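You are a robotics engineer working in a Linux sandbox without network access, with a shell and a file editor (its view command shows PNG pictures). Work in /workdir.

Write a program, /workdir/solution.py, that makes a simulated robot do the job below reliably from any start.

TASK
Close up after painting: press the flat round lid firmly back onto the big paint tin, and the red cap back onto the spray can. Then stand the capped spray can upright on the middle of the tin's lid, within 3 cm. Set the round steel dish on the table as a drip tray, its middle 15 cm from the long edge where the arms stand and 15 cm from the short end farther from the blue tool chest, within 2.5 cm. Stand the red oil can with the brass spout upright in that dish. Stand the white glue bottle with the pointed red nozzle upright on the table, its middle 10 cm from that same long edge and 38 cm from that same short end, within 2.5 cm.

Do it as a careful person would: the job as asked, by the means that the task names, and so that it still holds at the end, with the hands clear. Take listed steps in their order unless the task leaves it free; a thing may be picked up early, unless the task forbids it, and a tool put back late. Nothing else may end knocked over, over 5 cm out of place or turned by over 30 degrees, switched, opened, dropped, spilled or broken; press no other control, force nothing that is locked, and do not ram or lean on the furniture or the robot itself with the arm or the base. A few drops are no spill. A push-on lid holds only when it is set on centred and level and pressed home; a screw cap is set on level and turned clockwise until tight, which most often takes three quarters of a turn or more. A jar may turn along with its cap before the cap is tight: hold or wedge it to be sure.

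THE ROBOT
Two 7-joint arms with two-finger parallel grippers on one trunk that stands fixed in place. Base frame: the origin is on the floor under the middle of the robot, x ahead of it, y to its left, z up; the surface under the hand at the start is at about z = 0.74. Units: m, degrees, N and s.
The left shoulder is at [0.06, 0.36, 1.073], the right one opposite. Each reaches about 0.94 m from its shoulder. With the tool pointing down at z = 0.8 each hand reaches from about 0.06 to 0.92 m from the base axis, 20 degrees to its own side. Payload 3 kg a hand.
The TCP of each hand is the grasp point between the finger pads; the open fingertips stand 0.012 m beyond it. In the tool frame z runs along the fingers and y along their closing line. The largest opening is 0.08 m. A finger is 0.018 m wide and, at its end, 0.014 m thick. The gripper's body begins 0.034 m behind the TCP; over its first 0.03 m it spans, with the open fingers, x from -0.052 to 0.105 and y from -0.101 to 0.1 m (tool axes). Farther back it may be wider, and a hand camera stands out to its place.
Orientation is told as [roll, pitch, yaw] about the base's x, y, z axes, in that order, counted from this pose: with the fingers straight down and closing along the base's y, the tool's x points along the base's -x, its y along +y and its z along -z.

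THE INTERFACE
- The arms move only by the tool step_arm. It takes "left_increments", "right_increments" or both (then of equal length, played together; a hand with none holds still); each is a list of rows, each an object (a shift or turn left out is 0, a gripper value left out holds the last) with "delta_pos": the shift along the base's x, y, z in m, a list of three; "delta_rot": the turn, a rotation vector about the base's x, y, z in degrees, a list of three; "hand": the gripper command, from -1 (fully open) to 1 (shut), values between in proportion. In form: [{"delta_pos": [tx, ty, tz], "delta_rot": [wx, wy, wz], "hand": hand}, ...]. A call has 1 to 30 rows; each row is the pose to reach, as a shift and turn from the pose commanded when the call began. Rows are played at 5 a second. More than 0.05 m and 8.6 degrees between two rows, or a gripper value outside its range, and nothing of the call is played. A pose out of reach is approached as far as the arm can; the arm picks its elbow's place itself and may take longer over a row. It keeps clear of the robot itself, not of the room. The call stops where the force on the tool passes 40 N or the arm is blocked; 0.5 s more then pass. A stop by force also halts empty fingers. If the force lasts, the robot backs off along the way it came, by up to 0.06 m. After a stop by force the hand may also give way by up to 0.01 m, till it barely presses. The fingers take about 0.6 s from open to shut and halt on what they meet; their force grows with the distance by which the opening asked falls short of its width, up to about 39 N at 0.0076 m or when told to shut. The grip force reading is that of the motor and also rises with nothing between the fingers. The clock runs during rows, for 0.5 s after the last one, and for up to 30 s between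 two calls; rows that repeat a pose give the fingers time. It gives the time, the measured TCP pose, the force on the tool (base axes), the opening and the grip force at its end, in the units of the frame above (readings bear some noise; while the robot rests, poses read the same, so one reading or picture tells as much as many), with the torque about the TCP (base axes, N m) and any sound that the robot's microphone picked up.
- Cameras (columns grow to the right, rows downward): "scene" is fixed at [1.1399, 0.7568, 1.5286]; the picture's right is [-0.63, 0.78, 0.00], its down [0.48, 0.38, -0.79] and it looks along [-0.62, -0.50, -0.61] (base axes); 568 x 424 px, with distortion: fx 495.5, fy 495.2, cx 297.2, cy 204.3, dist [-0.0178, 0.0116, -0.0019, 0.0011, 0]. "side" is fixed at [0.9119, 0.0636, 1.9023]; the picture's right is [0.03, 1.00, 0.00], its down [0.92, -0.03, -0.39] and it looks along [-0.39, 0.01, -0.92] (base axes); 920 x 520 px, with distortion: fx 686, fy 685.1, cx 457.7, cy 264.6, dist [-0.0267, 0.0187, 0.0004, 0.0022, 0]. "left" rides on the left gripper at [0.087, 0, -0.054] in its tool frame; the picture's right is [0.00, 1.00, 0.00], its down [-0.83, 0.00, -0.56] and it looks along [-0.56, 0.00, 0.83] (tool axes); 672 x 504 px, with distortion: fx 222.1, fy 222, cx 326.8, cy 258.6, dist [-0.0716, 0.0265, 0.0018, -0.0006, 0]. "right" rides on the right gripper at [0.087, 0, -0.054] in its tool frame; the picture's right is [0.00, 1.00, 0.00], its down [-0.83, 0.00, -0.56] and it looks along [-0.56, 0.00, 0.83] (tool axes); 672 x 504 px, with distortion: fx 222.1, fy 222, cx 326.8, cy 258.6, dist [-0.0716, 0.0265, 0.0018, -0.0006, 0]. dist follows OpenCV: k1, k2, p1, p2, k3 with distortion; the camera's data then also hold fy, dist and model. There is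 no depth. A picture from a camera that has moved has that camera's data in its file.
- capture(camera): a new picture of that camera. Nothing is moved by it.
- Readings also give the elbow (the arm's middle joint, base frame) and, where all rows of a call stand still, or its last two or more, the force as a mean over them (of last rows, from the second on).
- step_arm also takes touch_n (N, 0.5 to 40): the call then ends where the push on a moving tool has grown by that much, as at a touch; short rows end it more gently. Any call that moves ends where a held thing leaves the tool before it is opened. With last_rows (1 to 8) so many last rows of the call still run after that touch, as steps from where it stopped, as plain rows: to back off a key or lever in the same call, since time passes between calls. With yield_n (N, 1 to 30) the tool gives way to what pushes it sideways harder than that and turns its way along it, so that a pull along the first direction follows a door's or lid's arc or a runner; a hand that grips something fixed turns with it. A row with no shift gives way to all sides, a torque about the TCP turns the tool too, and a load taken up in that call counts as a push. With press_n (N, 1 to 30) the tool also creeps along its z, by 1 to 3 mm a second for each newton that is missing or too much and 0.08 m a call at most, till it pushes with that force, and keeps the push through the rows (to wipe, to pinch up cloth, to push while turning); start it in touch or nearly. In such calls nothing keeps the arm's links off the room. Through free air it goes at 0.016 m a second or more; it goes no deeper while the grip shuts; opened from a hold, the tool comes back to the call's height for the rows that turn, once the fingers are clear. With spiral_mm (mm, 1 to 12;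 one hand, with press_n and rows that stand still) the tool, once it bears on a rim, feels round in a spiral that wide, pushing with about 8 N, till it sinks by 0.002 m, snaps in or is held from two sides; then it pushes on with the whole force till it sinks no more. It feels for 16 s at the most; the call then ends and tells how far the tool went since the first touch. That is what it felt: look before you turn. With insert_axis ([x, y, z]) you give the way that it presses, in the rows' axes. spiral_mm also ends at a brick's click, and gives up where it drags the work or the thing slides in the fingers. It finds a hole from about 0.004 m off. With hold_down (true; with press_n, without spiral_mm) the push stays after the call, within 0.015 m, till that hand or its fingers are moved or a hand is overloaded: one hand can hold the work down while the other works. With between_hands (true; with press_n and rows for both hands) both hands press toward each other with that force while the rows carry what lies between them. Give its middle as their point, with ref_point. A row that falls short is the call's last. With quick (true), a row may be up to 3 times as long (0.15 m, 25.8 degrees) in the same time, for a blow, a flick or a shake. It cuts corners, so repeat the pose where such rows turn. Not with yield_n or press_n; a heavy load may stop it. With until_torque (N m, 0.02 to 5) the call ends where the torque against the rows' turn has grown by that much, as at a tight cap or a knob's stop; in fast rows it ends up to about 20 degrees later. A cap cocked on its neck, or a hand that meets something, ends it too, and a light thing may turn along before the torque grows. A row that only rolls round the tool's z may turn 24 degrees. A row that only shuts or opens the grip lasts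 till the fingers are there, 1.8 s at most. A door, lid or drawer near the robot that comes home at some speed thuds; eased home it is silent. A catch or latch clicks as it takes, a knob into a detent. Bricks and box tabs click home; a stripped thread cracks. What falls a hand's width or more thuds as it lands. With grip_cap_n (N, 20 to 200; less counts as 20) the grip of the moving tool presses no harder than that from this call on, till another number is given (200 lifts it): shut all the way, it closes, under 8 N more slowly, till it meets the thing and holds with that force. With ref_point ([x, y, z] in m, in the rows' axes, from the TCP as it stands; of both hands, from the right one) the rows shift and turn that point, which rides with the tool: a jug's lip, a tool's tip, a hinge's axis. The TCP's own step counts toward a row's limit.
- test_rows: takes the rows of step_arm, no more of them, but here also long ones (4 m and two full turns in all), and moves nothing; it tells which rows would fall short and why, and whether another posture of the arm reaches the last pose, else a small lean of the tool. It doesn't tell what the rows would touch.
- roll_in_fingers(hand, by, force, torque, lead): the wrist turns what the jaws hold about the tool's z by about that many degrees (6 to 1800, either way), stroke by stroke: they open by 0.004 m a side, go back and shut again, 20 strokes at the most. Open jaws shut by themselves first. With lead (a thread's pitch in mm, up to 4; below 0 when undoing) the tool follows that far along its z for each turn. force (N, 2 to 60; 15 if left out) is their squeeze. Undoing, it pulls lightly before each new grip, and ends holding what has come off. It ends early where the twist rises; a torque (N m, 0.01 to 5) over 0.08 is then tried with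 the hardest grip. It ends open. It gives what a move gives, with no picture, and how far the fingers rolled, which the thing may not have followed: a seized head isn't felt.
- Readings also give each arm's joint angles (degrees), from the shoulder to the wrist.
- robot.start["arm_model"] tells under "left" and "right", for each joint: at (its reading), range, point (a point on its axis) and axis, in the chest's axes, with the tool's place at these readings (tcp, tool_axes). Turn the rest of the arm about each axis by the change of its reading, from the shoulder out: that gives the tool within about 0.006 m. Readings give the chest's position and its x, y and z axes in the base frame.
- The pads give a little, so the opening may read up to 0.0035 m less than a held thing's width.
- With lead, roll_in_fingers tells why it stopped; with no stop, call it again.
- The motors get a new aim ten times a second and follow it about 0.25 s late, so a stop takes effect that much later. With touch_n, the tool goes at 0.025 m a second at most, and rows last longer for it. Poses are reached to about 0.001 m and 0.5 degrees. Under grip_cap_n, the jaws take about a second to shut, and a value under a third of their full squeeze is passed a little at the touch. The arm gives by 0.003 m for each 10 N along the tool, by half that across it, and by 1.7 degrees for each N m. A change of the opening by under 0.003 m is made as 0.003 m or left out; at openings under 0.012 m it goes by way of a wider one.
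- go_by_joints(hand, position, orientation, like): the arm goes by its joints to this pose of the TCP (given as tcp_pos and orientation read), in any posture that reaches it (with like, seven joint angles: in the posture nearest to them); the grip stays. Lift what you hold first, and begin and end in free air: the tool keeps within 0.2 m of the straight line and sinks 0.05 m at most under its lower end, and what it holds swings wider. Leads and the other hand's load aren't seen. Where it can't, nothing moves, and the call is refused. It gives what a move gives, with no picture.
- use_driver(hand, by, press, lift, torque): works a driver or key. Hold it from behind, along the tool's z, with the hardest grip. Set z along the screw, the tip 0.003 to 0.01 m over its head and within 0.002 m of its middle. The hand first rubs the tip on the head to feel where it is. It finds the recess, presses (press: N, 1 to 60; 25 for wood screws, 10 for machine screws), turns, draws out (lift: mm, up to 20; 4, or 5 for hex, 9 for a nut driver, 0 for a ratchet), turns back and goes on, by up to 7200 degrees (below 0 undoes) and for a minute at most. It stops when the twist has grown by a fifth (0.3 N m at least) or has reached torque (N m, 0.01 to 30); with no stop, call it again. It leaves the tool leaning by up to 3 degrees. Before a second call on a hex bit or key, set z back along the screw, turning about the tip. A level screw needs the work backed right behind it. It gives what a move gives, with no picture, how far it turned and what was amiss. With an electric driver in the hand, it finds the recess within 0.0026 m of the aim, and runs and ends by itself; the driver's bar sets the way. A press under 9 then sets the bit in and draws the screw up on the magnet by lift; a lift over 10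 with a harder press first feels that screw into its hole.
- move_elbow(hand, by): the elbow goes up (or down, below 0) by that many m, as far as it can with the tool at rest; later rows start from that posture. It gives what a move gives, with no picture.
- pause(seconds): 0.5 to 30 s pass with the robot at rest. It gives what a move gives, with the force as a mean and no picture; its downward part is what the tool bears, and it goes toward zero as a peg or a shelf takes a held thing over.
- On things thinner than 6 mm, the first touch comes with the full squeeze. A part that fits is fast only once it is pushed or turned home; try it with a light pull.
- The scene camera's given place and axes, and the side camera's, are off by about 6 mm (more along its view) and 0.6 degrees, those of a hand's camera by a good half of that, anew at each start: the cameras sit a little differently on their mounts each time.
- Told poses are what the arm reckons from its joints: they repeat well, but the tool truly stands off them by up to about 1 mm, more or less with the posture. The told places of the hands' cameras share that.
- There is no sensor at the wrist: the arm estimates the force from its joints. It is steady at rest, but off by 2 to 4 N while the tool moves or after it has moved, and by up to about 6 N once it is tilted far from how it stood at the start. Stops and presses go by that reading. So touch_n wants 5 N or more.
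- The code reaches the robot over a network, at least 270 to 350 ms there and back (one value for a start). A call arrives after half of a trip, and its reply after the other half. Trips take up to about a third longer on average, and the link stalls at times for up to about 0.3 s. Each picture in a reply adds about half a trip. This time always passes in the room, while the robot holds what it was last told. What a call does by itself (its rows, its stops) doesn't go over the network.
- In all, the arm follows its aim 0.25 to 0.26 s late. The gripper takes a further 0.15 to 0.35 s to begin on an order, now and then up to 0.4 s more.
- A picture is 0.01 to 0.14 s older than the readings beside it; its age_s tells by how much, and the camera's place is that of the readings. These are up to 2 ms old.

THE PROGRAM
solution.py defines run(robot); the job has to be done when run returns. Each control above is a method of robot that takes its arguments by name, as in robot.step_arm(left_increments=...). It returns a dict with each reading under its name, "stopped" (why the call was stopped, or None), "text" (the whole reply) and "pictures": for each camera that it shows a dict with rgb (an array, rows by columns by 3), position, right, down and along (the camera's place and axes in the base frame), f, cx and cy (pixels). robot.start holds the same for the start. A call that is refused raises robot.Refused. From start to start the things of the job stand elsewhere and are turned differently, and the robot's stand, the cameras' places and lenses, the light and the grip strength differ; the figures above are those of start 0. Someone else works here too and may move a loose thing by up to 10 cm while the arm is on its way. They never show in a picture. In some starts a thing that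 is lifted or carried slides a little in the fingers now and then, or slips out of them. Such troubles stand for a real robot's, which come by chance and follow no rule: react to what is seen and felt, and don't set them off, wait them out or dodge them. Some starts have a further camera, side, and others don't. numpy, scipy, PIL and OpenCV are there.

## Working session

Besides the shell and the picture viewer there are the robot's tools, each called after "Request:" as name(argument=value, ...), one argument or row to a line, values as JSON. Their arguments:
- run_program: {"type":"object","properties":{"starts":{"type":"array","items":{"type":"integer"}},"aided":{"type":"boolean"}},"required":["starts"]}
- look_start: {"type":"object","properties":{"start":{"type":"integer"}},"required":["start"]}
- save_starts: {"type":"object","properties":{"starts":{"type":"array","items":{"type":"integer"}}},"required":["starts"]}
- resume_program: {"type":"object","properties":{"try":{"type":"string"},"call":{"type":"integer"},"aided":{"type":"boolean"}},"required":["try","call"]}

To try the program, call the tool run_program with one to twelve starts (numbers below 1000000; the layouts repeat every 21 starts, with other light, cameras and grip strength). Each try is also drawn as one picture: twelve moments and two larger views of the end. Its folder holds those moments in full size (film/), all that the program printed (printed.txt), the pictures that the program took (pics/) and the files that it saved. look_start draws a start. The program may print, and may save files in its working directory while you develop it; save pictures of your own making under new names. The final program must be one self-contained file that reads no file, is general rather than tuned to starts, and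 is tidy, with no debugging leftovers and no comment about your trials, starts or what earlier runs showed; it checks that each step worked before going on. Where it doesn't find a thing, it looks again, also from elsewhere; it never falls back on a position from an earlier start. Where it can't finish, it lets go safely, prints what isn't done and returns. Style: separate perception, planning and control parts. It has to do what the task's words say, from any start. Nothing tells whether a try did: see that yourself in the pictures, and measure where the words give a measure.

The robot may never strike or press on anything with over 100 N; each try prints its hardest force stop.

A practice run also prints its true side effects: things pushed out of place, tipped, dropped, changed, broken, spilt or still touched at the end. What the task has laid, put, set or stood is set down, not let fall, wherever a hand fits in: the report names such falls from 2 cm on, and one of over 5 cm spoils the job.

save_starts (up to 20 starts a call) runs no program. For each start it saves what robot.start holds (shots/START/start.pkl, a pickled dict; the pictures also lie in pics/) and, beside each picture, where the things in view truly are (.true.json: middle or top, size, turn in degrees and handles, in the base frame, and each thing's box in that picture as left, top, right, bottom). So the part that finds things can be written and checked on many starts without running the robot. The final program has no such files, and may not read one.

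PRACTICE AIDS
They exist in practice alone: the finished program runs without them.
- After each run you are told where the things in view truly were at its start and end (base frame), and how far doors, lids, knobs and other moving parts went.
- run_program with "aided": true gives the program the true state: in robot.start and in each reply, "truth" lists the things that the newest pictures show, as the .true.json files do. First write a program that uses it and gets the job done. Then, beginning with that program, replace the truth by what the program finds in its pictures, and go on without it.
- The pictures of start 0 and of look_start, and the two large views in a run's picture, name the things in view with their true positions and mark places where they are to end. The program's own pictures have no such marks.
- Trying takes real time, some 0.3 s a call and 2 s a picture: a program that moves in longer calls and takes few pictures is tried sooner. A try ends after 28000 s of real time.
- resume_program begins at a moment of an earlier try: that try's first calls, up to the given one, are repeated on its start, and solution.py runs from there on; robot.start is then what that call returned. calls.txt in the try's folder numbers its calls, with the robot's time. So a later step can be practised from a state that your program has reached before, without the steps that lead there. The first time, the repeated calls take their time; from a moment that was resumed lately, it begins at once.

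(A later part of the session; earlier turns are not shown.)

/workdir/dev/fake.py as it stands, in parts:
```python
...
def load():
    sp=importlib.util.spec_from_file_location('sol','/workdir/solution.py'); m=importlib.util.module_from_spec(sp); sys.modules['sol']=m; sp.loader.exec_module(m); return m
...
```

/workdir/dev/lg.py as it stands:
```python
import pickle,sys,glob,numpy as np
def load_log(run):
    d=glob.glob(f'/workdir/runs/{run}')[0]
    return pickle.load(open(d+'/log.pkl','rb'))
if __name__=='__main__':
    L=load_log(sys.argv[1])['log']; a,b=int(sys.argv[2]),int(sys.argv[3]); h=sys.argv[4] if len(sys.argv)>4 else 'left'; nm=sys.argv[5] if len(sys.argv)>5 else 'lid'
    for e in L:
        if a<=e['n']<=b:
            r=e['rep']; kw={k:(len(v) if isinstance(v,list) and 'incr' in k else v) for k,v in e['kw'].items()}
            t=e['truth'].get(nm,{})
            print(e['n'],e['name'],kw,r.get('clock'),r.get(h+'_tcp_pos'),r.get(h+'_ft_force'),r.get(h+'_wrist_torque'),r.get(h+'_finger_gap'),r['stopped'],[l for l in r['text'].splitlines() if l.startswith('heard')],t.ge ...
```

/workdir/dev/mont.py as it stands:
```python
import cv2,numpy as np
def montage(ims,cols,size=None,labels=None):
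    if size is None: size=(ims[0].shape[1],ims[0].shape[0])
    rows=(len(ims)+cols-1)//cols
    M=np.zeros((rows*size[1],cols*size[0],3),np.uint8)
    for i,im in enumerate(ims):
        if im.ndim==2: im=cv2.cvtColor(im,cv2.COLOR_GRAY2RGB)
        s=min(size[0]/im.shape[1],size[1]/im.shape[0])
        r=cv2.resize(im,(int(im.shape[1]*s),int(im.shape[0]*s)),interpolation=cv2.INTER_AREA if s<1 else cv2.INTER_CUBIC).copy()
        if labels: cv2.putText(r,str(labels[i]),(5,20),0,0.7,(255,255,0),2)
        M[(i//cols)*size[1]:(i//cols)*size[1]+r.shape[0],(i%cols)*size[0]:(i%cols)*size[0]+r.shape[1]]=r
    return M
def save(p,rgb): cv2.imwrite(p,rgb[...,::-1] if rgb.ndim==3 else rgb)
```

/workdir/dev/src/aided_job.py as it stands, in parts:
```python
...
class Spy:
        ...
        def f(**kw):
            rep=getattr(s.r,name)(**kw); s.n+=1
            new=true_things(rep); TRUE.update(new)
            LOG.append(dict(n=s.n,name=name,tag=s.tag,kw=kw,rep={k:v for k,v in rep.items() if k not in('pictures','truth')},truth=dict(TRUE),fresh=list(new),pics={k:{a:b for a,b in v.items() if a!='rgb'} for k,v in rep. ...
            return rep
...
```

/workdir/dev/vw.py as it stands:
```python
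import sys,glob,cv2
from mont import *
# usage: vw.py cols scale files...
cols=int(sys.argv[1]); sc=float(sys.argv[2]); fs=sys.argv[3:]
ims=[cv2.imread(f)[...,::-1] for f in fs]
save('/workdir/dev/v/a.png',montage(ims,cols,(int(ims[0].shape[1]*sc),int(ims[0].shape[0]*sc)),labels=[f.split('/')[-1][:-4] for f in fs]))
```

```bash
cd /workdir/dev; f(){ python3 lg.py $@ | sed -E "s/stopped in row.*got/TOUCH/; s/step_arm \{'left_increments'//" | grep -v capture | cut -c1-170; echo; }; f 011_start7 55 64; f 011_start8 56 66; f 011_start4 64 70; f 011_start5 53 59; f 011_start13 53 59;  f 011_start10 54 60; f 011_start12 60 66; python3 - <<'EOF'
from lg import *
import glob
for d in sorted(glob.glob('/workdir/runs/01[01]_*')):
    L=load_log(d.split('/')[-1])['log']
    print(d[-11:],[(e['n'],l[7:]) for e in L for l in e['rep']['text'].splitlines() if l.startswith('heard')], max(e['rep'].get('left_gripper_force',0) for e in L))
EOF
```

```text
55 : 11, 'touch_n': 6.0} 105.7 [0.8977, 0.3003, 0.9128] [-1.2, 0.9, 0.8] [-0.19, 0.02, 0.1] 0.0 TOUCH [] [0.899, 0.299, 0.897] 0 *
56 : 4} 107.4 [0.8979, 0.3003, 0.9126] [-3.3, 1.2, 8.3] [-0.17, 0.11, 0.08] 0.0 None [] [0.9, 0.299, 0.897] 0 *
57 : 5} 109.2 [0.8984, 0.2998, 0.9122] [-4.3, 0.2, 15.9] [-0.19, 0.14, 0.11] 0.0 None [] [0.9, 0.299, 0.897] 0 *
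58 : 4} 110.9 [0.8987, 0.2998, 0.9121] [-4.1, 1.3, 23.5] [-0.19, 0.19, 0.09] 0.0 None [] [0.9, 0.299, 0.897] 0 *
59 : 3} 112.4 [0.8988, 0.2999, 0.9119] [-0.8, 0.6, 26.8] [-0.17, 0.17, 0.08] 0.0 None [] [0.901, 0.299, 0.896] 1 *
60 : 3} 113.9 [0.8989, 0.3, 0.912] [-4.7, 2.0, 32.4] [-0.17, 0.24, 0.07] 0.0 None [] [0.901, 0.299, 0.896] 1 *
61 : 2} 115.2 [0.899, 0.2999, 0.912] [-1.2, 1.5, 33.0] [-0.17, 0.2, 0.08] 0.0 None [] [0.901, 0.299, 0.896] 1 *
62 : 6} 117.2 [0.8957, 0.3004, 0.9656] [-1.6, -1.0, -0.3] [0.13, -0.07, -0.09] 0.0 None ['heard: snap'] [0.9, 0.299, 0.897] 1 *
64 : 19} 122.7 [0.3599, 0.6206, 1.1196] [0.9, -0.7, -1.0] [0.21, 0.05, -0.04] 0.0 None [] [0.9, 0.299, 0.897] 1 *

56 : 11, 'touch_n': 6.0} 105.7 [0.8106, 0.3738, 0.9108] [1.6, 1.2, -1.0] [-0.18, 0.34, 0.16] 0.0 TOUCH [] [0.812, 0.375, 0.897] 0 *
57 : 5} 107.6 [0.8109, 0.3739, 0.9105] [-1.7, 1.4, 7.8] [-0.18, 0.38, 0.14] 0.0 None [] [0.813, 0.375, 0.897] 0 *
58 : 5} 109.5 [0.8116, 0.3739, 0.9103] [-1.4, 1.3, 17.2] [-0.14, 0.35, 0.13] 0.0 None [] [0.813, 0.375, 0.896] 1 *
59 : 4} 111.2 [0.812, 0.3741, 0.9101] [-2.5, 2.4, 24.8] [-0.13, 0.34, 0.11] 0.0 None [] [0.814, 0.375, 0.896] 1 *
60 : 3} 112.7 [0.8122, 0.374, 0.9099] [-0.8, 2.4, 28.7] [-0.14, 0.32, 0.11] 0.0 None [] [0.814, 0.376, 0.896] 1 *
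61 : 3} 114.2 [0.8123, 0.3741, 0.9099] [-0.7, 1.5, 32.7] [-0.15, 0.33, 0.13] 0.0 None [] [0.814, 0.376, 0.896] 1 *
62 : 2} 115.5 [0.8123, 0.3741, 0.9098] [0.7, 2.5, 34.4] [-0.14, 0.31, 0.14] 0.0 None [] [0.814, 0.376, 0.896] 2 *
63 : 6} 117.6 [0.8077, 0.374, 0.9654] [0.9, 1.1, -0.6] [-0.1, 0.14, -0.02] 0.0 None ['heard: snap'] [0.813, 0.375, 0.897] 1 *
65 : 12} 121.8 [0.5507, 0.2295, 0.8506] [1.0, 1.7, -0.3] [-0.25, 0.2, -0.05] 0.08 None [] [0.813, 0.375, 0.897] 1 *

64 : 11, 'touch_n': 6.0} 119.3 [0.8011, 0.3439, 0.9107] [-0.8, 0.8, 0.0] [-0.03, -0.08, -0.18] 0.0 TOUCH [] [0.802, 0.344, 0.897] 0 *
65 : 4} 121.0 [0.8012, 0.3439, 0.9106] [-2.6, 2.0, 9.1] [0.0, -0.02, -0.21] 0.0 None [] [0.802, 0.344, 0.897] 0 *
66 : 5} 123.0 [0.8014, 0.3438, 0.9105] [-6.8, 2.6, 18.8] [-0.02, 0.07, -0.19] 0.0 None [] [0.802, 0.343, 0.897] 0 *
67 : 4} 124.6 [0.8015, 0.3438, 0.9104] [-4.8, 1.1, 25.6] [-0.05, 0.09, -0.17] 0.0 None [] [0.802, 0.343, 0.897] 0 *
68 : 3} 126.1 [0.8004, 0.3432, 0.9126] [-11.6, 1.7, 33.1] [-0.07, 0.11, -0.22] 0.0 None ['heard: snap'] [0.801, 0.343, 0.899] 0 *
69 : 6} 128.2 [0.7988, 0.344, 0.9703] [0.5, 0.9, -1.8] [-0.1, -0.04, -0.22] 0.0 None [] [0.801, 0.343, 0.899] 0 *

53 : 11, 'touch_n': 6.0} 99.7 [0.8067, 0.3338, 0.9109] [1.7, -0.8, 2.2] [0.1, 0.26, 0.09] 0.0 TOUCH [] [0.808, 0.335, 0.897] 0 *
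54 : 4} 101.3 [0.8068, 0.3338, 0.9107] [0.8, 0.7, 9.8] [0.1, 0.29, 0.08] 0.0 None [] [0.808, 0.335, 0.897] 0 *
55 : 5} 103.1 [0.8071, 0.3337, 0.9106] [0.1, 0.0, 19.1] [0.11, 0.34, 0.09] 0.0 None [] [0.808, 0.335, 0.897] 0 *
56 : 4} 104.7 [0.8072, 0.3337, 0.9105] [-2.8, 0.5, 25.6] [0.1, 0.38, 0.09] 0.0 None [] [0.808, 0.335, 0.897] 0 *
57 : 3} 106.2 [0.8076, 0.3337, 0.9103] [-1.6, -0.5, 29.9] [0.11, 0.39, 0.11] 0.0 None [] [0.809, 0.335, 0.897] 0 *
58 : 3} 107.6 [0.8063, 0.3327, 0.9129] [-6.5, -2.0, 36.1] [0.06, 0.28, 0.07] 0.0 None ['heard: snap'] [0.807, 0.334, 0.899] 0 *
59 : 6} 109.7 [0.8042, 0.3346, 0.97] [0.1, -0.1, -0.7] [0.03, -0.03, -0.14] 0.0 None [] [0.807, 0.334, 0.899] 0 *

53 : 11, 'touch_n': 6.0} 104.1 [0.6986, 0.3953, 0.9108] [0.8, -0.1, 0.9] [-0.06, 0.08, 0.02] 0.0 TOUCH [] [0.7, 0.397, 0.897] 0 *
54 : 4} 105.9 [0.6988, 0.3953, 0.9106] [-3.4, 0.1, 11.8] [-0.07, 0.14, 0.03] 0.0 None [] [0.7, 0.397, 0.897] 0 *
55 : 4} 107.5 [0.6991, 0.3954, 0.9105] [-4.1, 0.1, 20.2] [-0.07, 0.17, 0.03] 0.0 None [] [0.7, 0.397, 0.897] 0 *
56 : 4} 109.2 [0.6993, 0.3954, 0.9103] [-1.4, 0.0, 26.5] [-0.06, 0.17, 0.03] 0.0 None [] [0.701, 0.397, 0.897] 0 *
57 : 3} 110.7 [0.6987, 0.3949, 0.9117] [-7.0, -0.4, 32.9] [-0.13, 0.31, 0.06] 0.0 None ['heard: snap'] [0.7, 0.396, 0.898] 0 *
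58 : 6} 112.9 [0.696, 0.395, 0.9731] [0.5, 1.0, 0.7] [-0.19, 0.03, -0.08] 0.0 None [] [0.699, 0.396, 0.899] 0 *

54 : 11, 'touch_n': 6.0} 102.9 [0.7812, 0.4043, 0.9097] [0.2, 0.1, 0.9] [-0.05, -0.01, -0.08] 0.0 TOUCH [] [0.781, 0.406, 0.897] 0 *
55 : 4} 104.5 [0.7814, 0.4043, 0.9096] [-3.5, 0.1, 10.9] [-0.04, 0.04, -0.07] 0.0 None [] [0.782, 0.406, 0.897] 0 *
56 : 4} 106.2 [0.7816, 0.4043, 0.9094] [-3.0, -1.0, 18.5] [-0.06, 0.06, -0.06] 0.0 None [] [0.782, 0.406, 0.897] 0 *
57 : 4} 107.8 [0.7817, 0.4043, 0.9093] [-3.2, 0.7, 26.4] [-0.04, 0.08, -0.07] 0.0 None [] [0.782, 0.406, 0.897] 0 *
58 : 3} 109.3 [0.7818, 0.4041, 0.9093] [-0.5, -0.4, 29.2] [-0.05, 0.07, -0.04] 0.0 None [] [0.782, 0.406, 0.897] 0 *
59 : 3} 110.8 [0.7806, 0.403, 0.9121] [-7.7, 0.0, 37.2] [-0.23, 0.11, -0.06] 0.0 None ['heard: snap'] [0.781, 0.405, 0.899] 0 *
60 : 6} 112.8 [0.7788, 0.4043, 0.9693] [-0.6, 0.4, 0.2] [-0.04, 0.03, -0.04] 0.0 None [] [0.781, 0.405, 0.899] 0 *

60 : 11, 'touch_n': 6.0} 112.2 [0.8107, 0.3154, 0.9108] [-0.1, -0.6, 0.4] [-0.06, -0.13, 0.04] 0.0 TOUCH [] [0.811, 0.315, 0.897] 0 *
61 : 4} 113.8 [0.8108, 0.3153, 0.9107] [-3.9, -0.1, 9.5] [-0.07, -0.07, 0.03] 0.0 None [] [0.812, 0.315, 0.897] 0 *
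62 : 5} 115.6 [0.811, 0.3153, 0.9105] [-3.3, 0.3, 18.1] [-0.06, -0.05, 0.04] 0.0 None [] [0.812, 0.315, 0.897] 0 *
63 : 4} 117.2 [0.8111, 0.3153, 0.9105] [-4.2, -0.2, 25.3] [-0.09, 0.02, 0.03] 0.0 None [] [0.812, 0.315, 0.897] 0 *
64 : 3} 118.7 [0.8112, 0.3153, 0.9104] [-3.4, -1.1, 29.3] [-0.08, 0.02, 0.04] 0.0 None [] [0.812, 0.315, 0.897] 0 *
65 : 3} 120.1 [0.8104, 0.3154, 0.9131] [-7.9, 0.5, 36.6] [0.09, 0.22, 0.0] 0.0 None ['heard: snap'] [0.811, 0.315, 0.899] 0 *
66 : 6} 122.1 [0.8074, 0.3157, 0.9687] [-1.2, 0.6, -0.2] [-0.19, -0.18, 0.01] 0.0 None [] [0.811, 0.315, 0.899] 0 *

/010_start1 [(56, 'snap'), (206, 'snap')] 37.3
/010_start2 [(65, 'snap'), (80, 'snap')] 23.4
/010_start3 [(62, 'snap'), (78, 'snap')] 22.6
011_start10 [(59, 'snap'), (73, 'snap')] 30.3
011_start11 [(58, 'snap'), (72, 'snap')] 33.4
011_start12 [(65, 'snap'), (80, 'snap')] 22.3
011_start13 [(57, 'snap'), (71, 'snap')] 41.6
011_start14 [(49, 'snap'), (286, 'snap')] 33.5
011_start15 [(48, 'snap'), (286, 'snap')] 27.4
/011_start4 [(68, 'snap'), (82, 'snap')] 22.3
/011_start5 [(58, 'snap'), (73, 'snap')] 45.5
/011_start6 [(58, 'snap'), (72, 'snap')] 38.5
/011_start7 [(62, 'snap'), (76, 'snap')] 26.5
/011_start8 [(63, 'snap'), (76, 'snap'), (87, 'thud')] 31.2
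/011_start9 [(51, 'snap'), (289, 'snap'), (300, 'pop')] 40.4
```

```bash
cd /workdir/dev; python3 - <<'EOF'
from lg import *
for s in (13,14):
    L=load_log(f'011_start{s}')['log']; print(L[-1]['truth']['lid'],L[-1]['truth']['tin'])
L=load_log('011_start8')['log']; print(L[90]['truth']['can'],L[90]['truth']['cap'])
L=load_log('011_start9')['log']
for n in (298,299,300,308,312,326): print(n+1,L[n]['truth']['can']['centre'],L[n]['truth']['cap']['centre'],L[n]['truth']['cap']['tilt'],'cap' in L[n]['fresh'])
for r,ns in (('011_start4',(29,30,31)),('011_start11',(106,107))):
    L=load_log(r)['log']
    for n in ns:
        e=L[n-1]; h='left' if r[-1]=='4' else 'right'
        print(n,e['name'],[l for l in e['rep']['text'].splitlines() if h in l and ('joint' in l or 'tcp' in l or 'orient' in l or 'hand' in l or 'arm' in l)])
EOF
ls ../runs/011_start9/pics | tail -90 | grep png | tr '\n' ' '; sed -n 298,303p ../runs/011_start9/calls.txt | cut -c1-200; grep -h 'in hand' ../runs/011*/say.txt | awk '{print}' | python3 -c "
import sys,re
for l in sys.stdin:
    v=[float(x) for x in re.findall(r'\[([^\]]*)\]',l)[1].split()]
    if max(map(abs,v))>0.002 or int(l.split()[-2])>2: print(l.strip())"
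```

```text
{'name': 'lid', 'centre': [0.699, 0.396, 0.899], 'size': [0.147, 0.147, 0.004], 'yaw': -117.0, 'tilt': 0, 'foot_top_z': [0.898, 0.901]} {'name': 'paint tin', 'centre': [0.699, 0.396, 0.818], 'size': [0.148, 0.148, 0.157], 'yaw': -96.0, 'tilt': 0, 'foot_top_z': [0.74, 0.897]}
{'name': 'lid', 'centre': [0.684, 0.359, 0.897], 'size': [0.147, 0.147, 0.004], 'yaw': -115.0, 'tilt': 0, 'foot_top_z': [0.895, 0.898]} {'name': 'paint tin', 'centre': [0.683, 0.358, 0.818], 'size': [0.148, 0.148, 0.157], 'yaw': 13.0, 'tilt': 0, 'foot_top_z': [0.74, 0.897]}
{'name': 'spray can', 'centre': [0.604, 0.225, 0.773], 'size': [0.066, 0.066, 0.179], 'yaw': 158.0, 'tilt': 90, 'foot_top_z': [0.732, 0.814]} {'name': 'lid', 'centre': [0.635, 0.302, 0.773], 'size': [0.066, 0.066, 0.051], 'yaw': -22.0, 'tilt': 90, 'foot_top_z': [0.726, 0.82]}
299 [0.465, -0.045, 0.829] [0.465, -0.045, 0.913] 0 True
300 [0.466, -0.037, 0.829] [0.459, -0.058, 0.912] 29 True
301 [0.466, -0.037, 0.829] [0.459, -0.058, 0.912] 29 True
309 [0.466, -0.037, 0.829] [0.459, -0.058, 0.912] 29 True
313 [0.467, -0.026, 0.829] [0.464, -0.045, 0.912] 25 True
327 [0.468, -0.014, 0.83] [0.464, -0.037, 0.91] 31 True
29 capture []
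30 step_arm ['left_tcp_pos: [0.4145, 0.7033, 0.8142]', 'left_orientation: [-44.6, 0.2, 43.1]', 'left_joint angles: [-163.8, -98.7, 94.7, 127.0, 120.4, 132.1, -59.6]', 'left hand out of reach, approached as far as the arm can: row 9 (row 9: joint 1, 2 at its end (1 is at the shoulder); short by 0.012 m and 8.0 degrees)', "left joints allow a turn about the tool's z of: [140.0, -170.0]"]
31 step_arm ['left_tcp_pos: [0.4142, 0.7021, 0.813]', 'left_orientation: [-45.1, 0.1, 43.1]', 'left_joint angles: [-163.9, -98.5, 95.0, 127.1, 120.6, 132.3, -59.8]', 'left hand out of reach, approached as far as the arm can: row 2 (row 2: joint 1, 2 at its end (1 is at the shoulder); short by 0.006 m and 3.0 degrees)', "left joints allow a turn about the tool's z of: [140.0, -170.0]"]
106 step_arm ['right_tcp_pos: [0.6349, 0.0396, 0.9644]', 'right_orientation: [2.1, 0.1, 37.9]', 'right_joint angles: [163.8, -74.6, -92.8, 82.9, -72.5, 88.3, 28.2]', 'right hand out of reach, approached as far as the arm can: row 12 (row 12: joint 1 at its end (1 is at the shoulder); short by 0.025 m and 2.0 degrees)', "right joints allow a turn about the tool's z of: [90.0, -230.0]"]
107 step_arm ['right_tcp_pos: [0.6347, 0.0395, 0.9647]', 'right_orientation: [2.1, 0.1, 38.0]', 'right_joint angles: [163.7, -74.6, -92.8, 83.0, -72.4, 88.3, 28.2]', 'right hand out of reach, approached as far as the arm can: row 1 (row 1: joint 1 at its end (1 is at the shoulder); short by 0.007 m and 1.0 degrees)', "right joints allow a turn about the tool's z of: [90.0, -230.0]"]
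322_left.png 323_scene.png 330_left.png 332_left.png 337_left.png 339_left.png 340_scene.png 341_side.png 344_scene.png 345_side.png 347_left.png 351_left.png 352_left.png 353_scene.png 354_side.png 357_scene.png 358_side.png 360_left.png 364_left.png 365_left.png 366_scene.png 367_side.png 371_scene.png 372_side.png 374_right.png 378_right.png 380_right.png 381_scene.png 386_right.png 388_right.png 392_right.png 394_right.png 395_scene.png 400_right.png 401_right.png 402_scene.png 403_side.png 406_scene.png 407_side.png 408_scene.png 409_side.png 410_scene.png 411_side.png 414_scene.png 415_side.png 298 488.0 s step_arm
299 488.3 s capture
300 492.1 s step_arm
301 492.4 s capture
302 492.9 s capture
303 493.3 s capture
[123 221.1] in hand oil [-0.0048  0.      0.0032] 4 0.0087
[110 204.8] in hand dish [-0.001  -0.0009  0.0022] 3 0.0028
[124 230.0] in hand oil [0.0026 0.0003 0.0003] 2 0.0088
[137 241.9] in hand glue [0.0037 0.0015 0.0052] 0 0.0291
[286 462.1] in hand cap [0.0051 0.0003 0.0201] 1 0.0651
```

```bash
cd /workdir/dev; python3 - <<'EOF'
from lg import *
for r,h,a,b in (('011_start11','right',0,120),('011_start4','left',0,42),('011_start13','left',0,138)):
    L=load_log(r)['log']; last=None; print(r)
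    for e in L[a:b]:
        q=e['rep'].get(h+'_joint angles')
        if q and (last is None or np.abs(np.array(q)-last).max()>14):
            print(e['n'],np.round(e['rep'][h+'_tcp_pos'],2),np.round(e['rep'][h+'_orientation']).astype(int),np.round(q).astype(int)); last=q
EOF
python3 vw.py 3 0.62 ../runs/011_start9/pics/{337_left,339_left,347_left,351_left,360_left}.png ../runs/011_start8/pics/$(ls ../runs/011_start8/pics | grep left.png | tail -7 | head -1)
```

```text
011_start11
1 [ 0.42 -0.3   1.06] [ 0 20  0] [ 12 -19  -4 138   2  81   8]
4 [ 0.62 -0.34  1.06] [ 0  0 55] [ 12   3 -10 117   0  60 -53]
7 [ 0.64 -0.08  1.08] [0 5 0] [27 19 -2 90  2 75 24]
10 [ 0.48 -0.02  1.08] [  0  10 -55] [ 35  -2   1 120  11  62  86]
13 [ 0.36 -0.56  1.12] [0 0 0] [ 17 -48 -40 144 -30  79  -6]
92 [ 0.49 -0.39  0.85] [19  0 15] [ 102  -21 -114  146   -4   33  -23]
95 [ 0.49 -0.39  0.77] [19  0 15] [ 119  -33 -135  144  -17   23  -16]
102 [ 0.55 -0.32  0.77] [19  0 15] [ 133  -38 -137  133  -18   26   -7]
106 [0.63 0.04 0.96] [ 2  0 38] [164 -75 -93  83 -72  88  28]
112 [ 0.36 -0.56  1.12] [0 0 0] [ 53 -83 -52 138 -55 108  20]
115 [0.64 0.08 0.98] [ 0  0 41] [44 39 -9 75  7 66 -7]
011_start4
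1 [0.46 0.25 1.09] [ 0 20  0] [-36 -17  45 126  14  87   2]
4 [0.68 0.24 1.09] [ 0 -5 40] [-31  17  48 100 -18  66  63]
7 [0.66 0.46 1.09] [  0  10 -25] [-50  22  50  93 -21  82 -21]
10 [0.52 0.48 1.06] [  0   0 -75] [ -63  -17   46  133   14   60 -100]
13 [0.36 0.62 1.12] [0 0 0] [-81 -35  34 139  20  72 -58]
16 [0.54 0.42 0.85] [0 0 0] [-124  -26  121  138   40   35  -35]
18 [0.54 0.42 0.76] [0 0 0] [-136  -39  136  133   59   30  -48]
20 [0.47 0.72 0.76] [-1  0  0] [-165  -56  126  120   70   46  -85]
22 [0.46 0.74 0.84] [0 0 0] [-155  -57  109  122   68   58  -85]
24 [0.48 0.68 0.76] [ 1  0 30] [-150  -64  117  124   79   53  -54]
30 [0.41 0.7  0.81] [-45   0  43] [-164  -99   95  127  120  132  -60]
36 [0.36 0.62 1.12] [0 0 0] [-132  -82   55  134   59  109  -94]
39 [0.36 0.74 0.74] [-90   0  56] [-110   65   33  111   45   72  -64]
011_start13
1 [0.46 0.25 1.09] [ 0 20  0] [  6 -12   7 126   6  85  11]
4 [0.68 0.24 1.09] [ 0 -5 40] [  6  12   6 100  -6  65  55]
7 [0.66 0.46 1.09] [  0  10 -25] [-10  15   3  94  -6  79 -31]
10 [0.52 0.48 1.06] [  0   0 -75] [-14 -12  -1 133   0  58 -89]
13 [0.36 0.62 1.12] [0 0 0] [-34 -29  -6 140  -3  69 -38]
16 [0.49 0.37 0.85] [0 0 0] [-19   6  17 150  -4  24   2]
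18 [0.49 0.37 0.76] [0 0 0] [-12  23   8 147 -16  11  11]
20 [0.41 0.67 0.76] [0 0 0] [-54  28  10 139 -16  14 -30]
24 [0.44 0.6  0.76] [ 1  0 30] [-39  24   4 145 -12  12   7]
27 [0.42 0.63 0.84] [ 1  0 30] [-46   9   9 148  -6  23  -3]
29 [0.31 0.69 0.74] [-90   0  56] [-97  55  15 119  56  83 -77]
35 [0.65 0.48 0.93] [-90   0  30] [-67  44  41 113  70  70 -55]
44 [0.7  0.4  0.99] [0 0 0] [-23  22  22 103 -10  57   3]
60 [0.5  0.18 0.85] [  0 -12  15] [ -1  12  20 146 -40  17  71]
63 [0.5  0.18 0.77] [  0 -12  15] [  7  26   8 139 -64  11  92]
66 [0.6  0.14 0.97] [  0 -12 -15] [ -3   9  25 128 -10  33  15]
76 [0.6  0.14 0.99] [  0   0 -15] [ -2  11  25 118  -6  52  12]
82 [0.7 0.4 1.1] [  0   0 -15] [-15  16  13  94  -3  71 -16]
90 [0.36 0.62 1.12] [0 0 0] [-33 -29  -7 140  -4  68 -38]
120 [0.8  0.23 0.96] [  0 -38  45] [ -8  40  31  88 -68  56  99]
126 [0.65 0.11 0.94] [  1 -38 -13] [-18  24  37 121 -90  14  84]
127 [ 0.48 -0.02  0.91] [  0 -38 -75] [-34  44  62 134 -74   5  11]
135 [0.36 0.62 1.12] [0 0 0] [-145   62  125  136  -46   91    0]
```

View /workdir/dev/v/a.png

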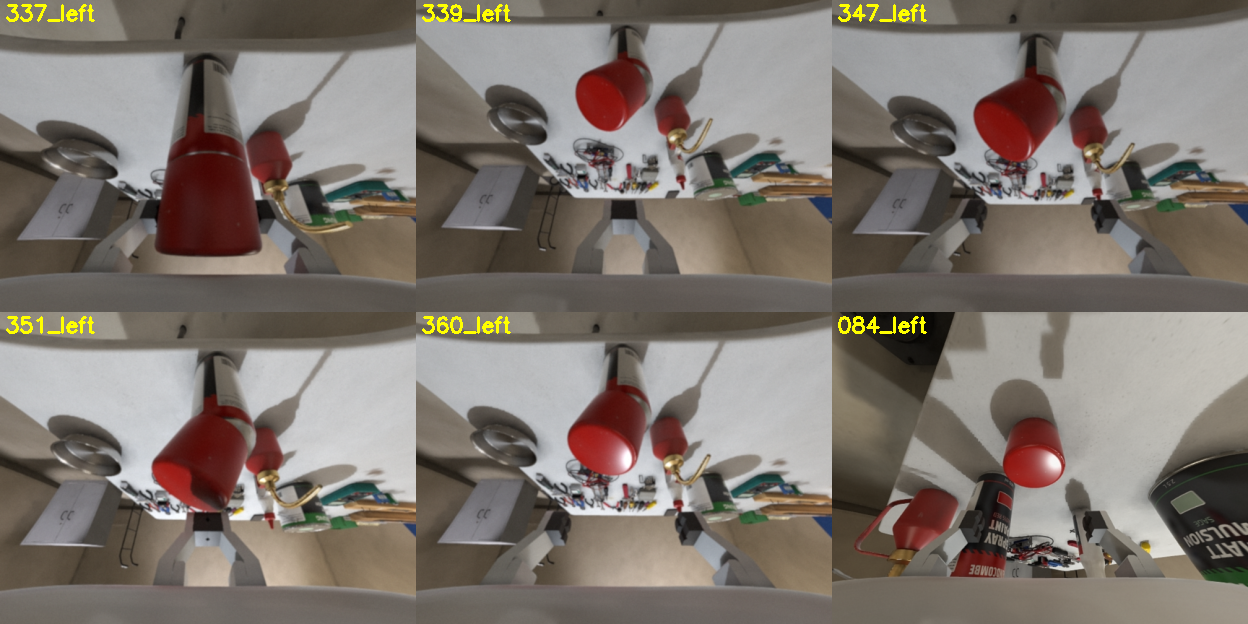

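```bash
cd /workdir/dev; ls ../runs/011_start4/pics | head -12; cat ../runs/011_start4/pics/$(ls ../runs/011_start4/pics | grep left.json | head -2 | tail -1); echo; cat mont.py; cat > ds.py <<'EOF'
import glob,os,pickle,cv2,numpy as np,functools,json
@functools.lru_cache(None)
def run(name):
    d='/workdir/runs/'+name; D=pickle.load(open(d+'/log.pkl','rb'))
    files=sorted(glob.glob(d+'/pics/*.png'),key=lambda f:int(os.path.basename(f).split('_')[0]))
    files=[f for f in files if not os.path.basename(f).startswith('000_')]
    out=[]; rd=D['start']; k=0
    for e in D['log']:
        if 'left_tcp_pos' in e['rep']: rd=e['rep']
        for cam,meta in e['pics'].items():
            assert cam in os.path.basename(files[k]),(files[k],cam)
            out.append(dict(run=name,n=e['n'],tag=e['tag'],cam=cam,file=files[k],meta=meta,readings=rd,truth=e['truth'],fresh=e['fresh'])); k+=1
    return out
def start(name): return pickle.load(open('/workdir/runs/'+name+'/log.pkl','rb'))['start']
def runs(pat='0[1-9]*'): return [os.path.basename(os.path.dirname(f)) for f in sorted(glob.glob(f'/workdir/runs/{pat}/log.pkl'),key=lambda f:(f.split('/')[-2][:3],int(f.split('start')[-1].split('/')[0])))]
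def pic(e): return dict(e['meta'],rgb=cv2.imread(e['file'])[:,:,::-1].copy())
EOF
python3 - <<'EOF'
import ds,subprocess
r=ds.run('011_start13'); print([(e['tag'],e['cam']) for e in r])
subprocess.run(['python3','vw.py','3','0.75']+[e['file'] for e in r[:9]])
EOF
```

```text
000_left.json
000_left.png
000_right.json
000_right.png
000_scene.json
000_scene.png
000_side.json
000_side.png
002_left.json
002_left.png
003_right.json
003_right.png
{"position": [0.3971, 0.2504, 1.1699], "right": [0.0003, 1.0, -0.0007], "down": [0.9695, -0.0001, 0.2453], "along": [0.2453, -0.0007, -0.9695], "f": 222.1, "cx": 326.8, "cy": 258.6, "fy": 222.0, "dist": [-0.0716, 0.0265, 0.0018, -0.0006, 0], "model": "radial", "age_s": 0.03}
import cv2,numpy as np
def montage(ims,cols,size=None,labels=None):
    if size is None: size=(ims[0].shape[1],ims[0].shape[0])
    rows=(len(ims)+cols-1)//cols
    M=np.zeros((rows*size[1],cols*size[0],3),np.uint8)
    for i,im in enumerate(ims):
        if im.ndim==2: im=cv2.cvtColor(im,cv2.COLOR_GRAY2RGB)
        s=min(size[0]/im.shape[1],size[1]/im.shape[0])
        r=cv2.resize(im,(int(im.shape[1]*s),int(im.shape[0]*s)),interpolation=cv2.INTER_AREA if s<1 else cv2.INTER_CUBIC).copy()
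        if labels: cv2.putText(r,str(labels[i]),(5,20),0,0.7,(255,255,0),2)
        M[(i//cols)*size[1]:(i//cols)*size[1]+r.shape[0],(i%cols)*size[0]:(i%cols)*size[0]+r.shape[1]]=r
    return M
def save(p,rgb): cv2.imwrite(p,rgb[...,::-1] if rgb.ndim==3 else rgb)
[('survey', 'left'), ('survey', 'right'), ('survey', 'left'), ('survey', 'right'), ('survey', 'left'), ('survey', 'right'), ('survey', 'left'), ('survey', 'right'), ('survey', 'scene'), ('survey', 'side'), ('lid hover', 'left'), ('lid dragged', 'left'), ('lid dragged', 'left'), ('lid prepinch', 'left'), ('lid prepinch', 'scene'), ('lid over tin', 'left'), ('lid over tin', 'scene'), ('lid over tin', 'side'), ('lid laid', 'left'), ('lid on tin', 'left'), ('lid on tin', 'left'), ('lid pressed', 'left'), ('cap hover', 'left'), ('cap gripped', 'left'), ('cap over goal', 'left'), ('cap over goal', 'scene'), ('cap left', 'left'), ('can hover', 'left'), ('can gripped', 'left'), ('can over goal', 'left'), ('can over goal', 'scene'), ('can left', 'left'), ('dish hover', 'right'), ('dish gripped', 'right'), ('dish over goal', 'right'), ('dish over goal', 'scene'), ('dish left', 'right'), ('oil hover', 'right'), ('oil gripped', 'right'), ('oil over goal', 'right'), ('oil over goal', 'scene'), ('oil left', 'right'), ('glue hover', 'left'), ('glue gripped', 'left'), ('glue over goal', 'left'), ('glue over goal', 'scene'), ('glue left', 'left'), ('end', 'scene'), ('end', 'side')]
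```

View /workdir/dev/v/a.png

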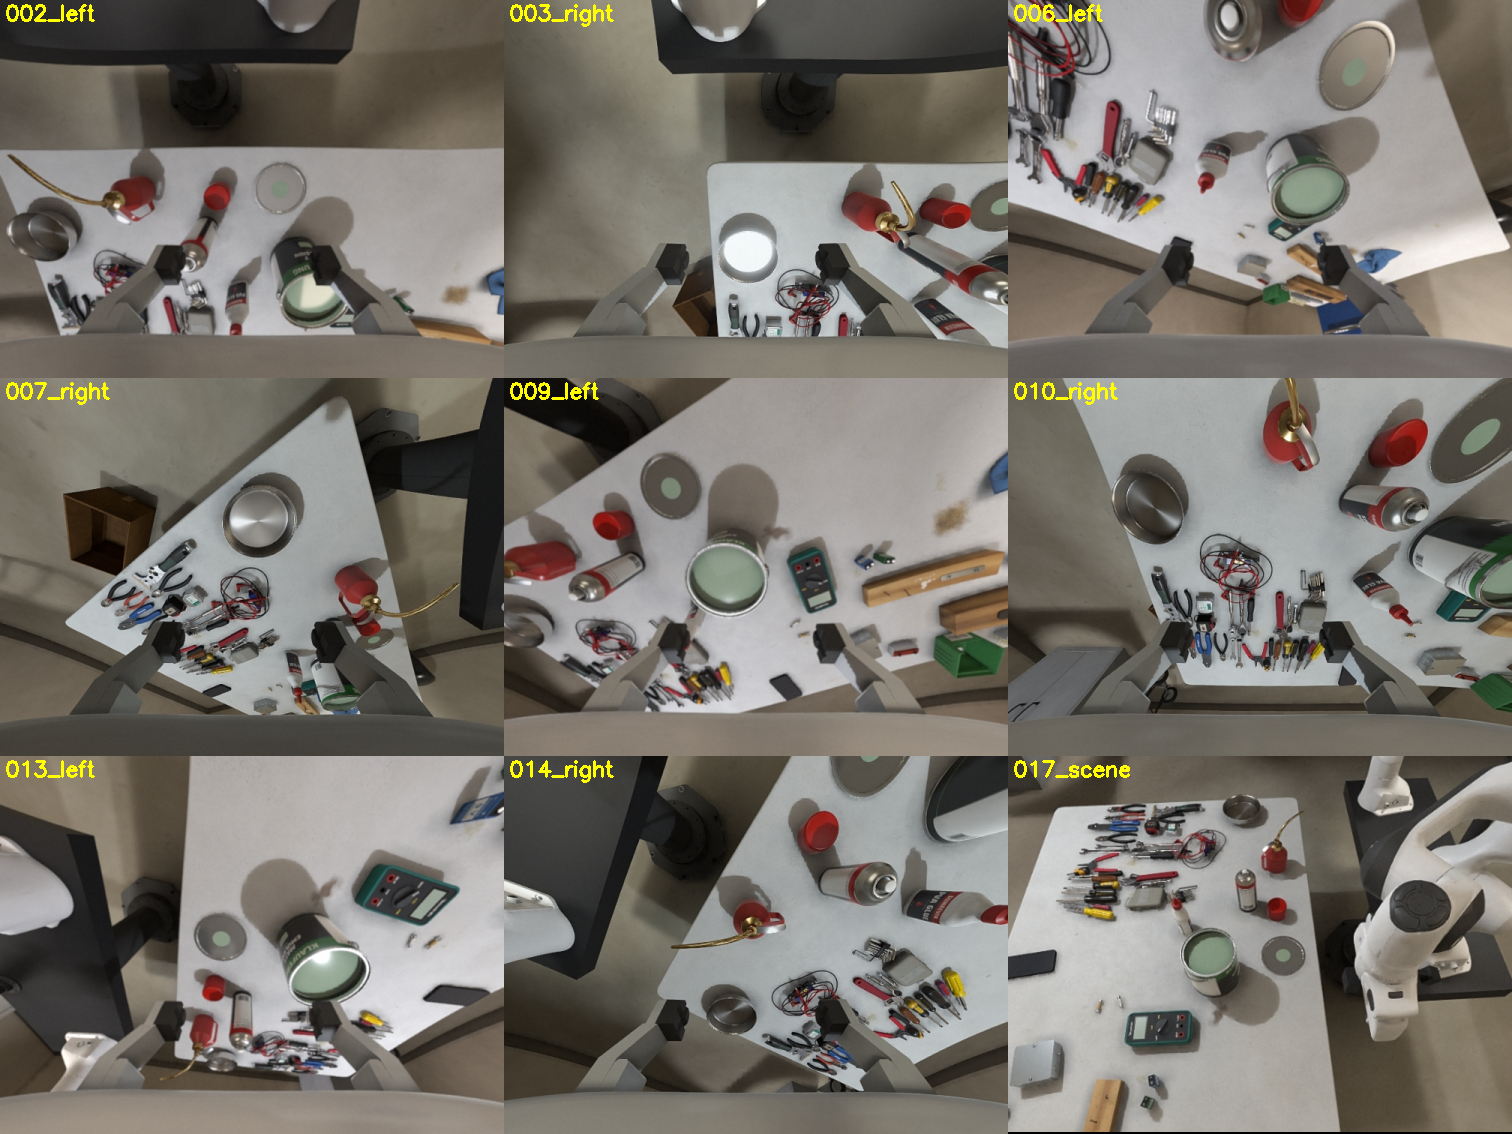

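```bash
cd /workdir/dev; python3 - <<'EOF'
import ds,subprocess
r=[e for e in ds.run('011_start13')[10:] if e['cam'] in ('left','right')]
sel=[0,2,3,4,5,6,7,8,9,10,11,12,15,16,17,19,21,22,23,24,25,27,28]
print([r[i]['tag'] for i in sel])
subprocess.run(['python3','vw.py','5','0.55']+[r[i]['file'] for i in sel])
EOF
```

```text
['lid hover', 'lid dragged', 'lid prepinch', 'lid over tin', 'lid laid', 'lid on tin', 'lid on tin', 'lid pressed', 'cap hover', 'cap gripped', 'cap over goal', 'cap left', 'can over goal', 'can left', 'dish hover', 'dish over goal', 'oil hover', 'oil gripped', 'oil over goal', 'oil left', 'glue hover', 'glue over goal', 'glue left']
```

View /workdir/dev/v/a.png

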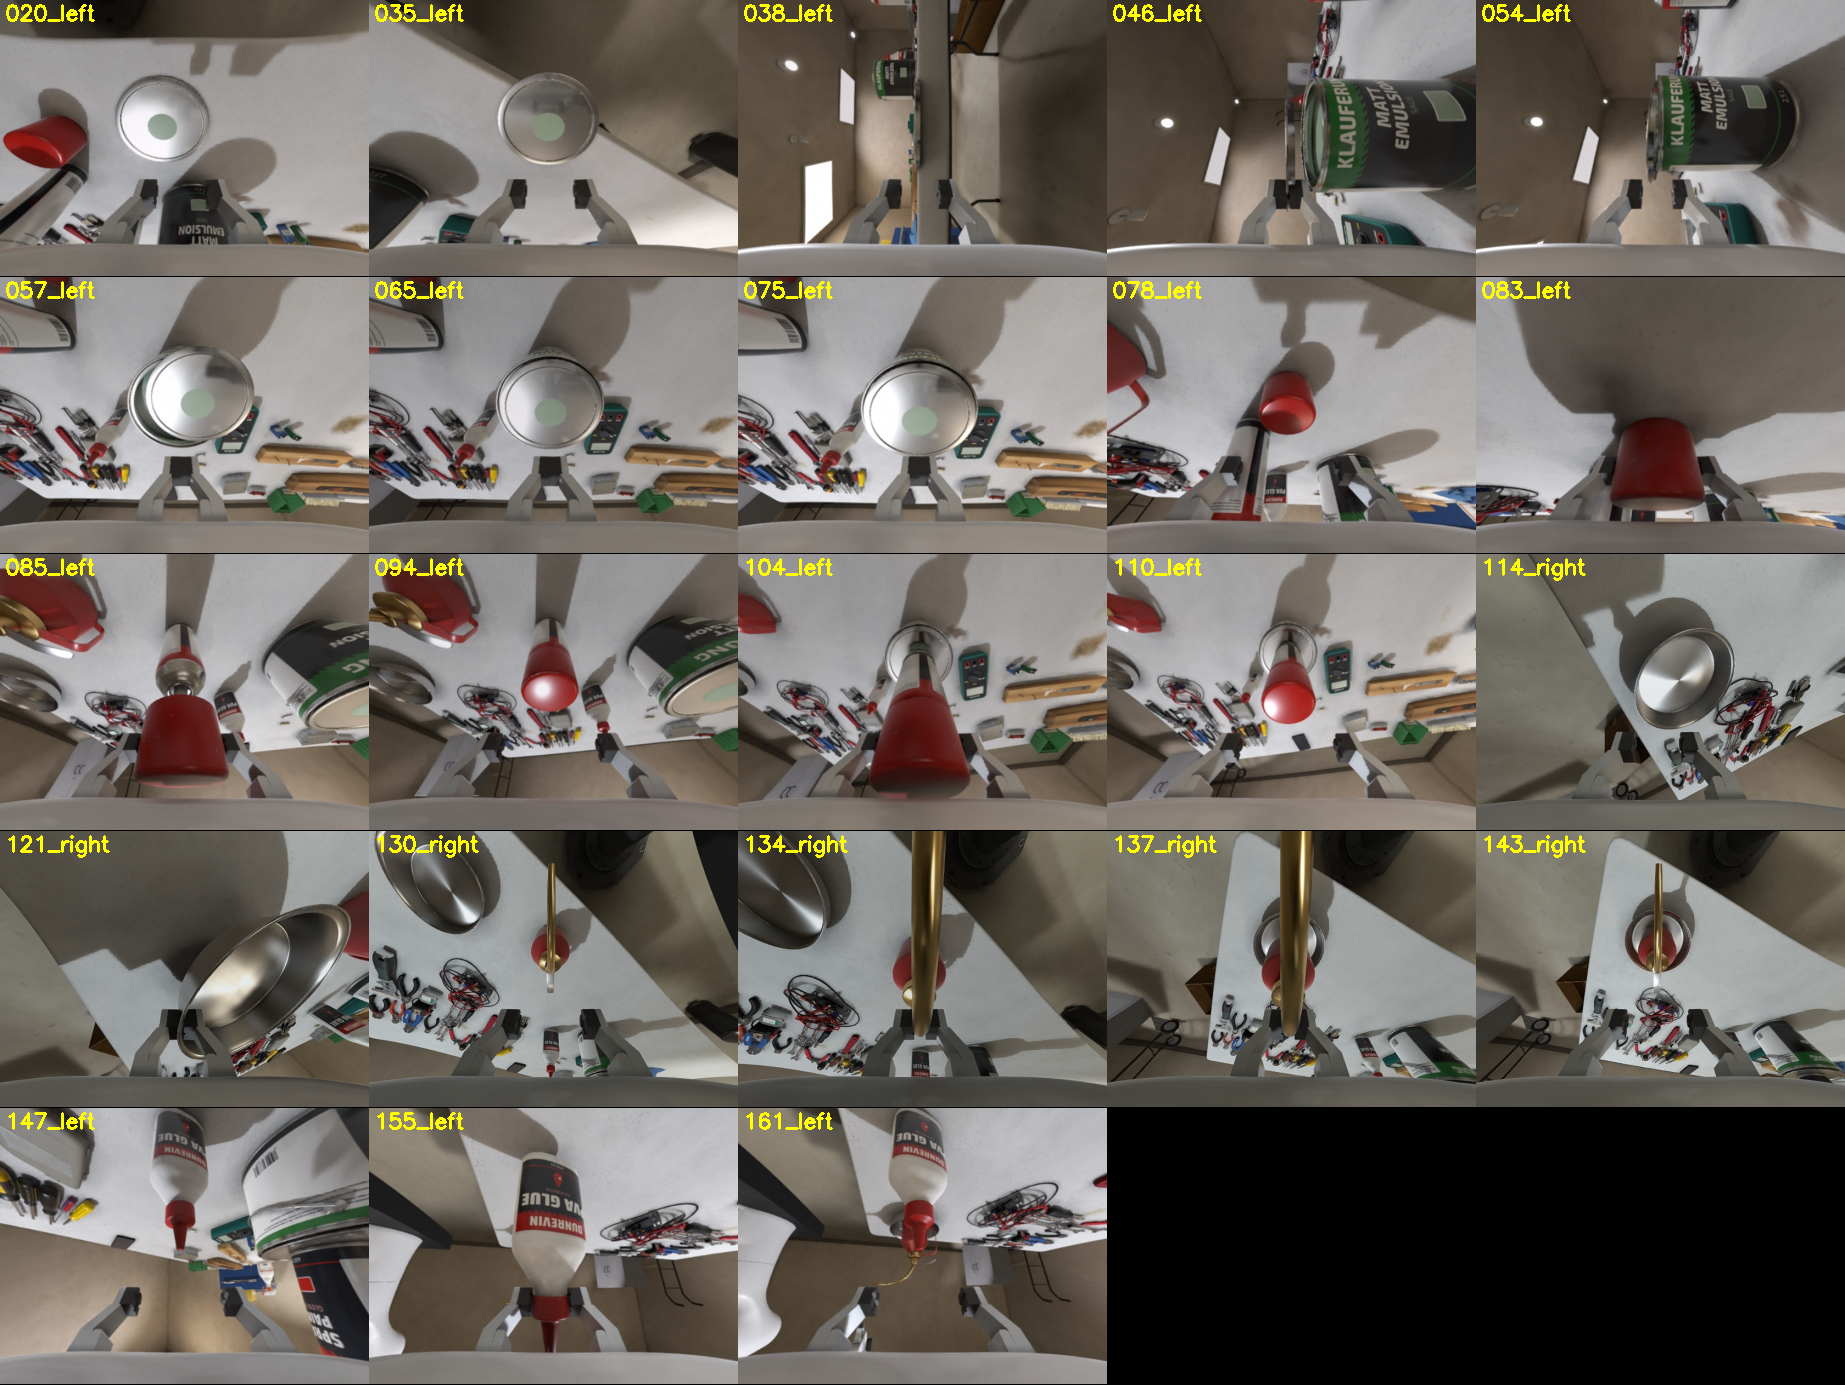

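```bash
cd /workdir/dev; python3 - <<'EOF'
from lg import *
import ds,cv2
for r in ds.runs():
    L=load_log(r)['log']; prev={}; rd=None; out=[]
    for e in L:
        before=rd
        if 'left_tcp_pos' in e['rep']: rd=e['rep']
        for n in e['fresh']:
            c=np.array(e['truth'][n]['centre'])
            if n in prev and np.linalg.norm(c-prev[n][0])>0.006 and before:
                d=min(np.linalg.norm(np.array(before[h+'_tcp_pos'])-prev[n][0]) for h in ('left','right'))
                if d>0.1 and prev[n][1]>=e['n']-3: out.append((n,prev[n][1],e['n'],(c-prev[n][0]).round(3).tolist(),e['truth'][n]['yaw']-prev[n][2]))
            prev[n]=(c,e['n'],e['truth'][n]['yaw'])
    print(r,out)
for e in ds.run('011_start13'):
    if e['cam']=='right':
        p=ds.pic(e); X=np.array([0.42,-0.2,0.74])-p['position']; u=p['f']*(X@p['right'])/(X@p['along'])+p['cx']; v=p['f']*(X@p['down'])/(X@p['along'])+p['cy']
        if 5<u<660 and 5<v<400: print(e['tag'],p['rgb'][int(v)-3:int(v)+4,int(u)-3:int(u)+4].mean((0,1)).round(),int(u),int(v),p['rgb'].mean().round())
EOF
```

```text
Traceback (most recent call last):
  File "<stdin>", line 9, in <module>
KeyError: 'centre'
```

```bash
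cd /workdir/dev; cat > moved.py <<'EOF'
from lg import *
import ds,cv2,sys
for r in ds.runs(sys.argv[1]):
    L=load_log(r)['log']; prev={}; rd=None; out=[]
    for e in L:
        before=rd
        if 'left_tcp_pos' in e['rep']: rd=e['rep']
        for n in e['fresh']:
            if n=='strip': continue
            c=np.array(e['truth'][n]['centre'])
            if n in prev and np.linalg.norm(c-prev[n][0])>0.006 and before:
                d=min(np.linalg.norm(np.array(before[h+'_tcp_pos'])-prev[n][0]) for h in ('left','right'))
                if d>0.1 and prev[n][1]>=e['n']-3: out.append((n,prev[n][1],e['n'],(c-prev[n][0]).round(3).tolist(),e['truth'][n]['yaw']-prev[n][2]))
            prev[n]=(c,e['n'],e['truth'][n]['yaw'])
    if out: print(r,out)
EOF
python3 moved.py '01*'; python3 - <<'EOF'
import ds,numpy as np
for e in ds.run('011_start13'):
    if e['cam']=='right':
        p=ds.pic(e); X=np.array([0.42,-0.2,0.74])-p['position']; u=p['f']*(X@p['right'])/(X@p['along'])+p['cx']; v=p['f']*(X@p['down'])/(X@p['along'])+p['cy']
        if 5<u<660 and 5<v<400: print(e['tag'],p['rgb'][int(v)-3:int(v)+4,int(u)-3:int(u)+4].mean((0,1)).round(),int(u),int(v),p['rgb'].mean().round())
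EOF
```

```text
011_start8 [('dish', 99, 100, [0.029, 0.007, 0.0], -1.0)]
011_start9 [('can', 311, 312, [0.001, 0.011, 0.0], 8.0), ('can', 324, 325, [0.001, 0.012, 0.001], 3.0)]
survey [179. 184. 183.] 381 238 106.0
survey [159. 162. 160.] 477 173 97.0
survey [169. 173. 171.] 233 9 116.0
survey [154. 158. 156.] 251 261 102.0
dish over goal [101.  97.  88.] 515 37 95.0
dish left [168. 172. 171.] 437 57 113.0
oil hover [156. 160. 160.] 234 35 101.0
oil over goal [139. 142. 139.] 409 135 102.0
oil left [166. 171. 170.] 402 132 109.0
```

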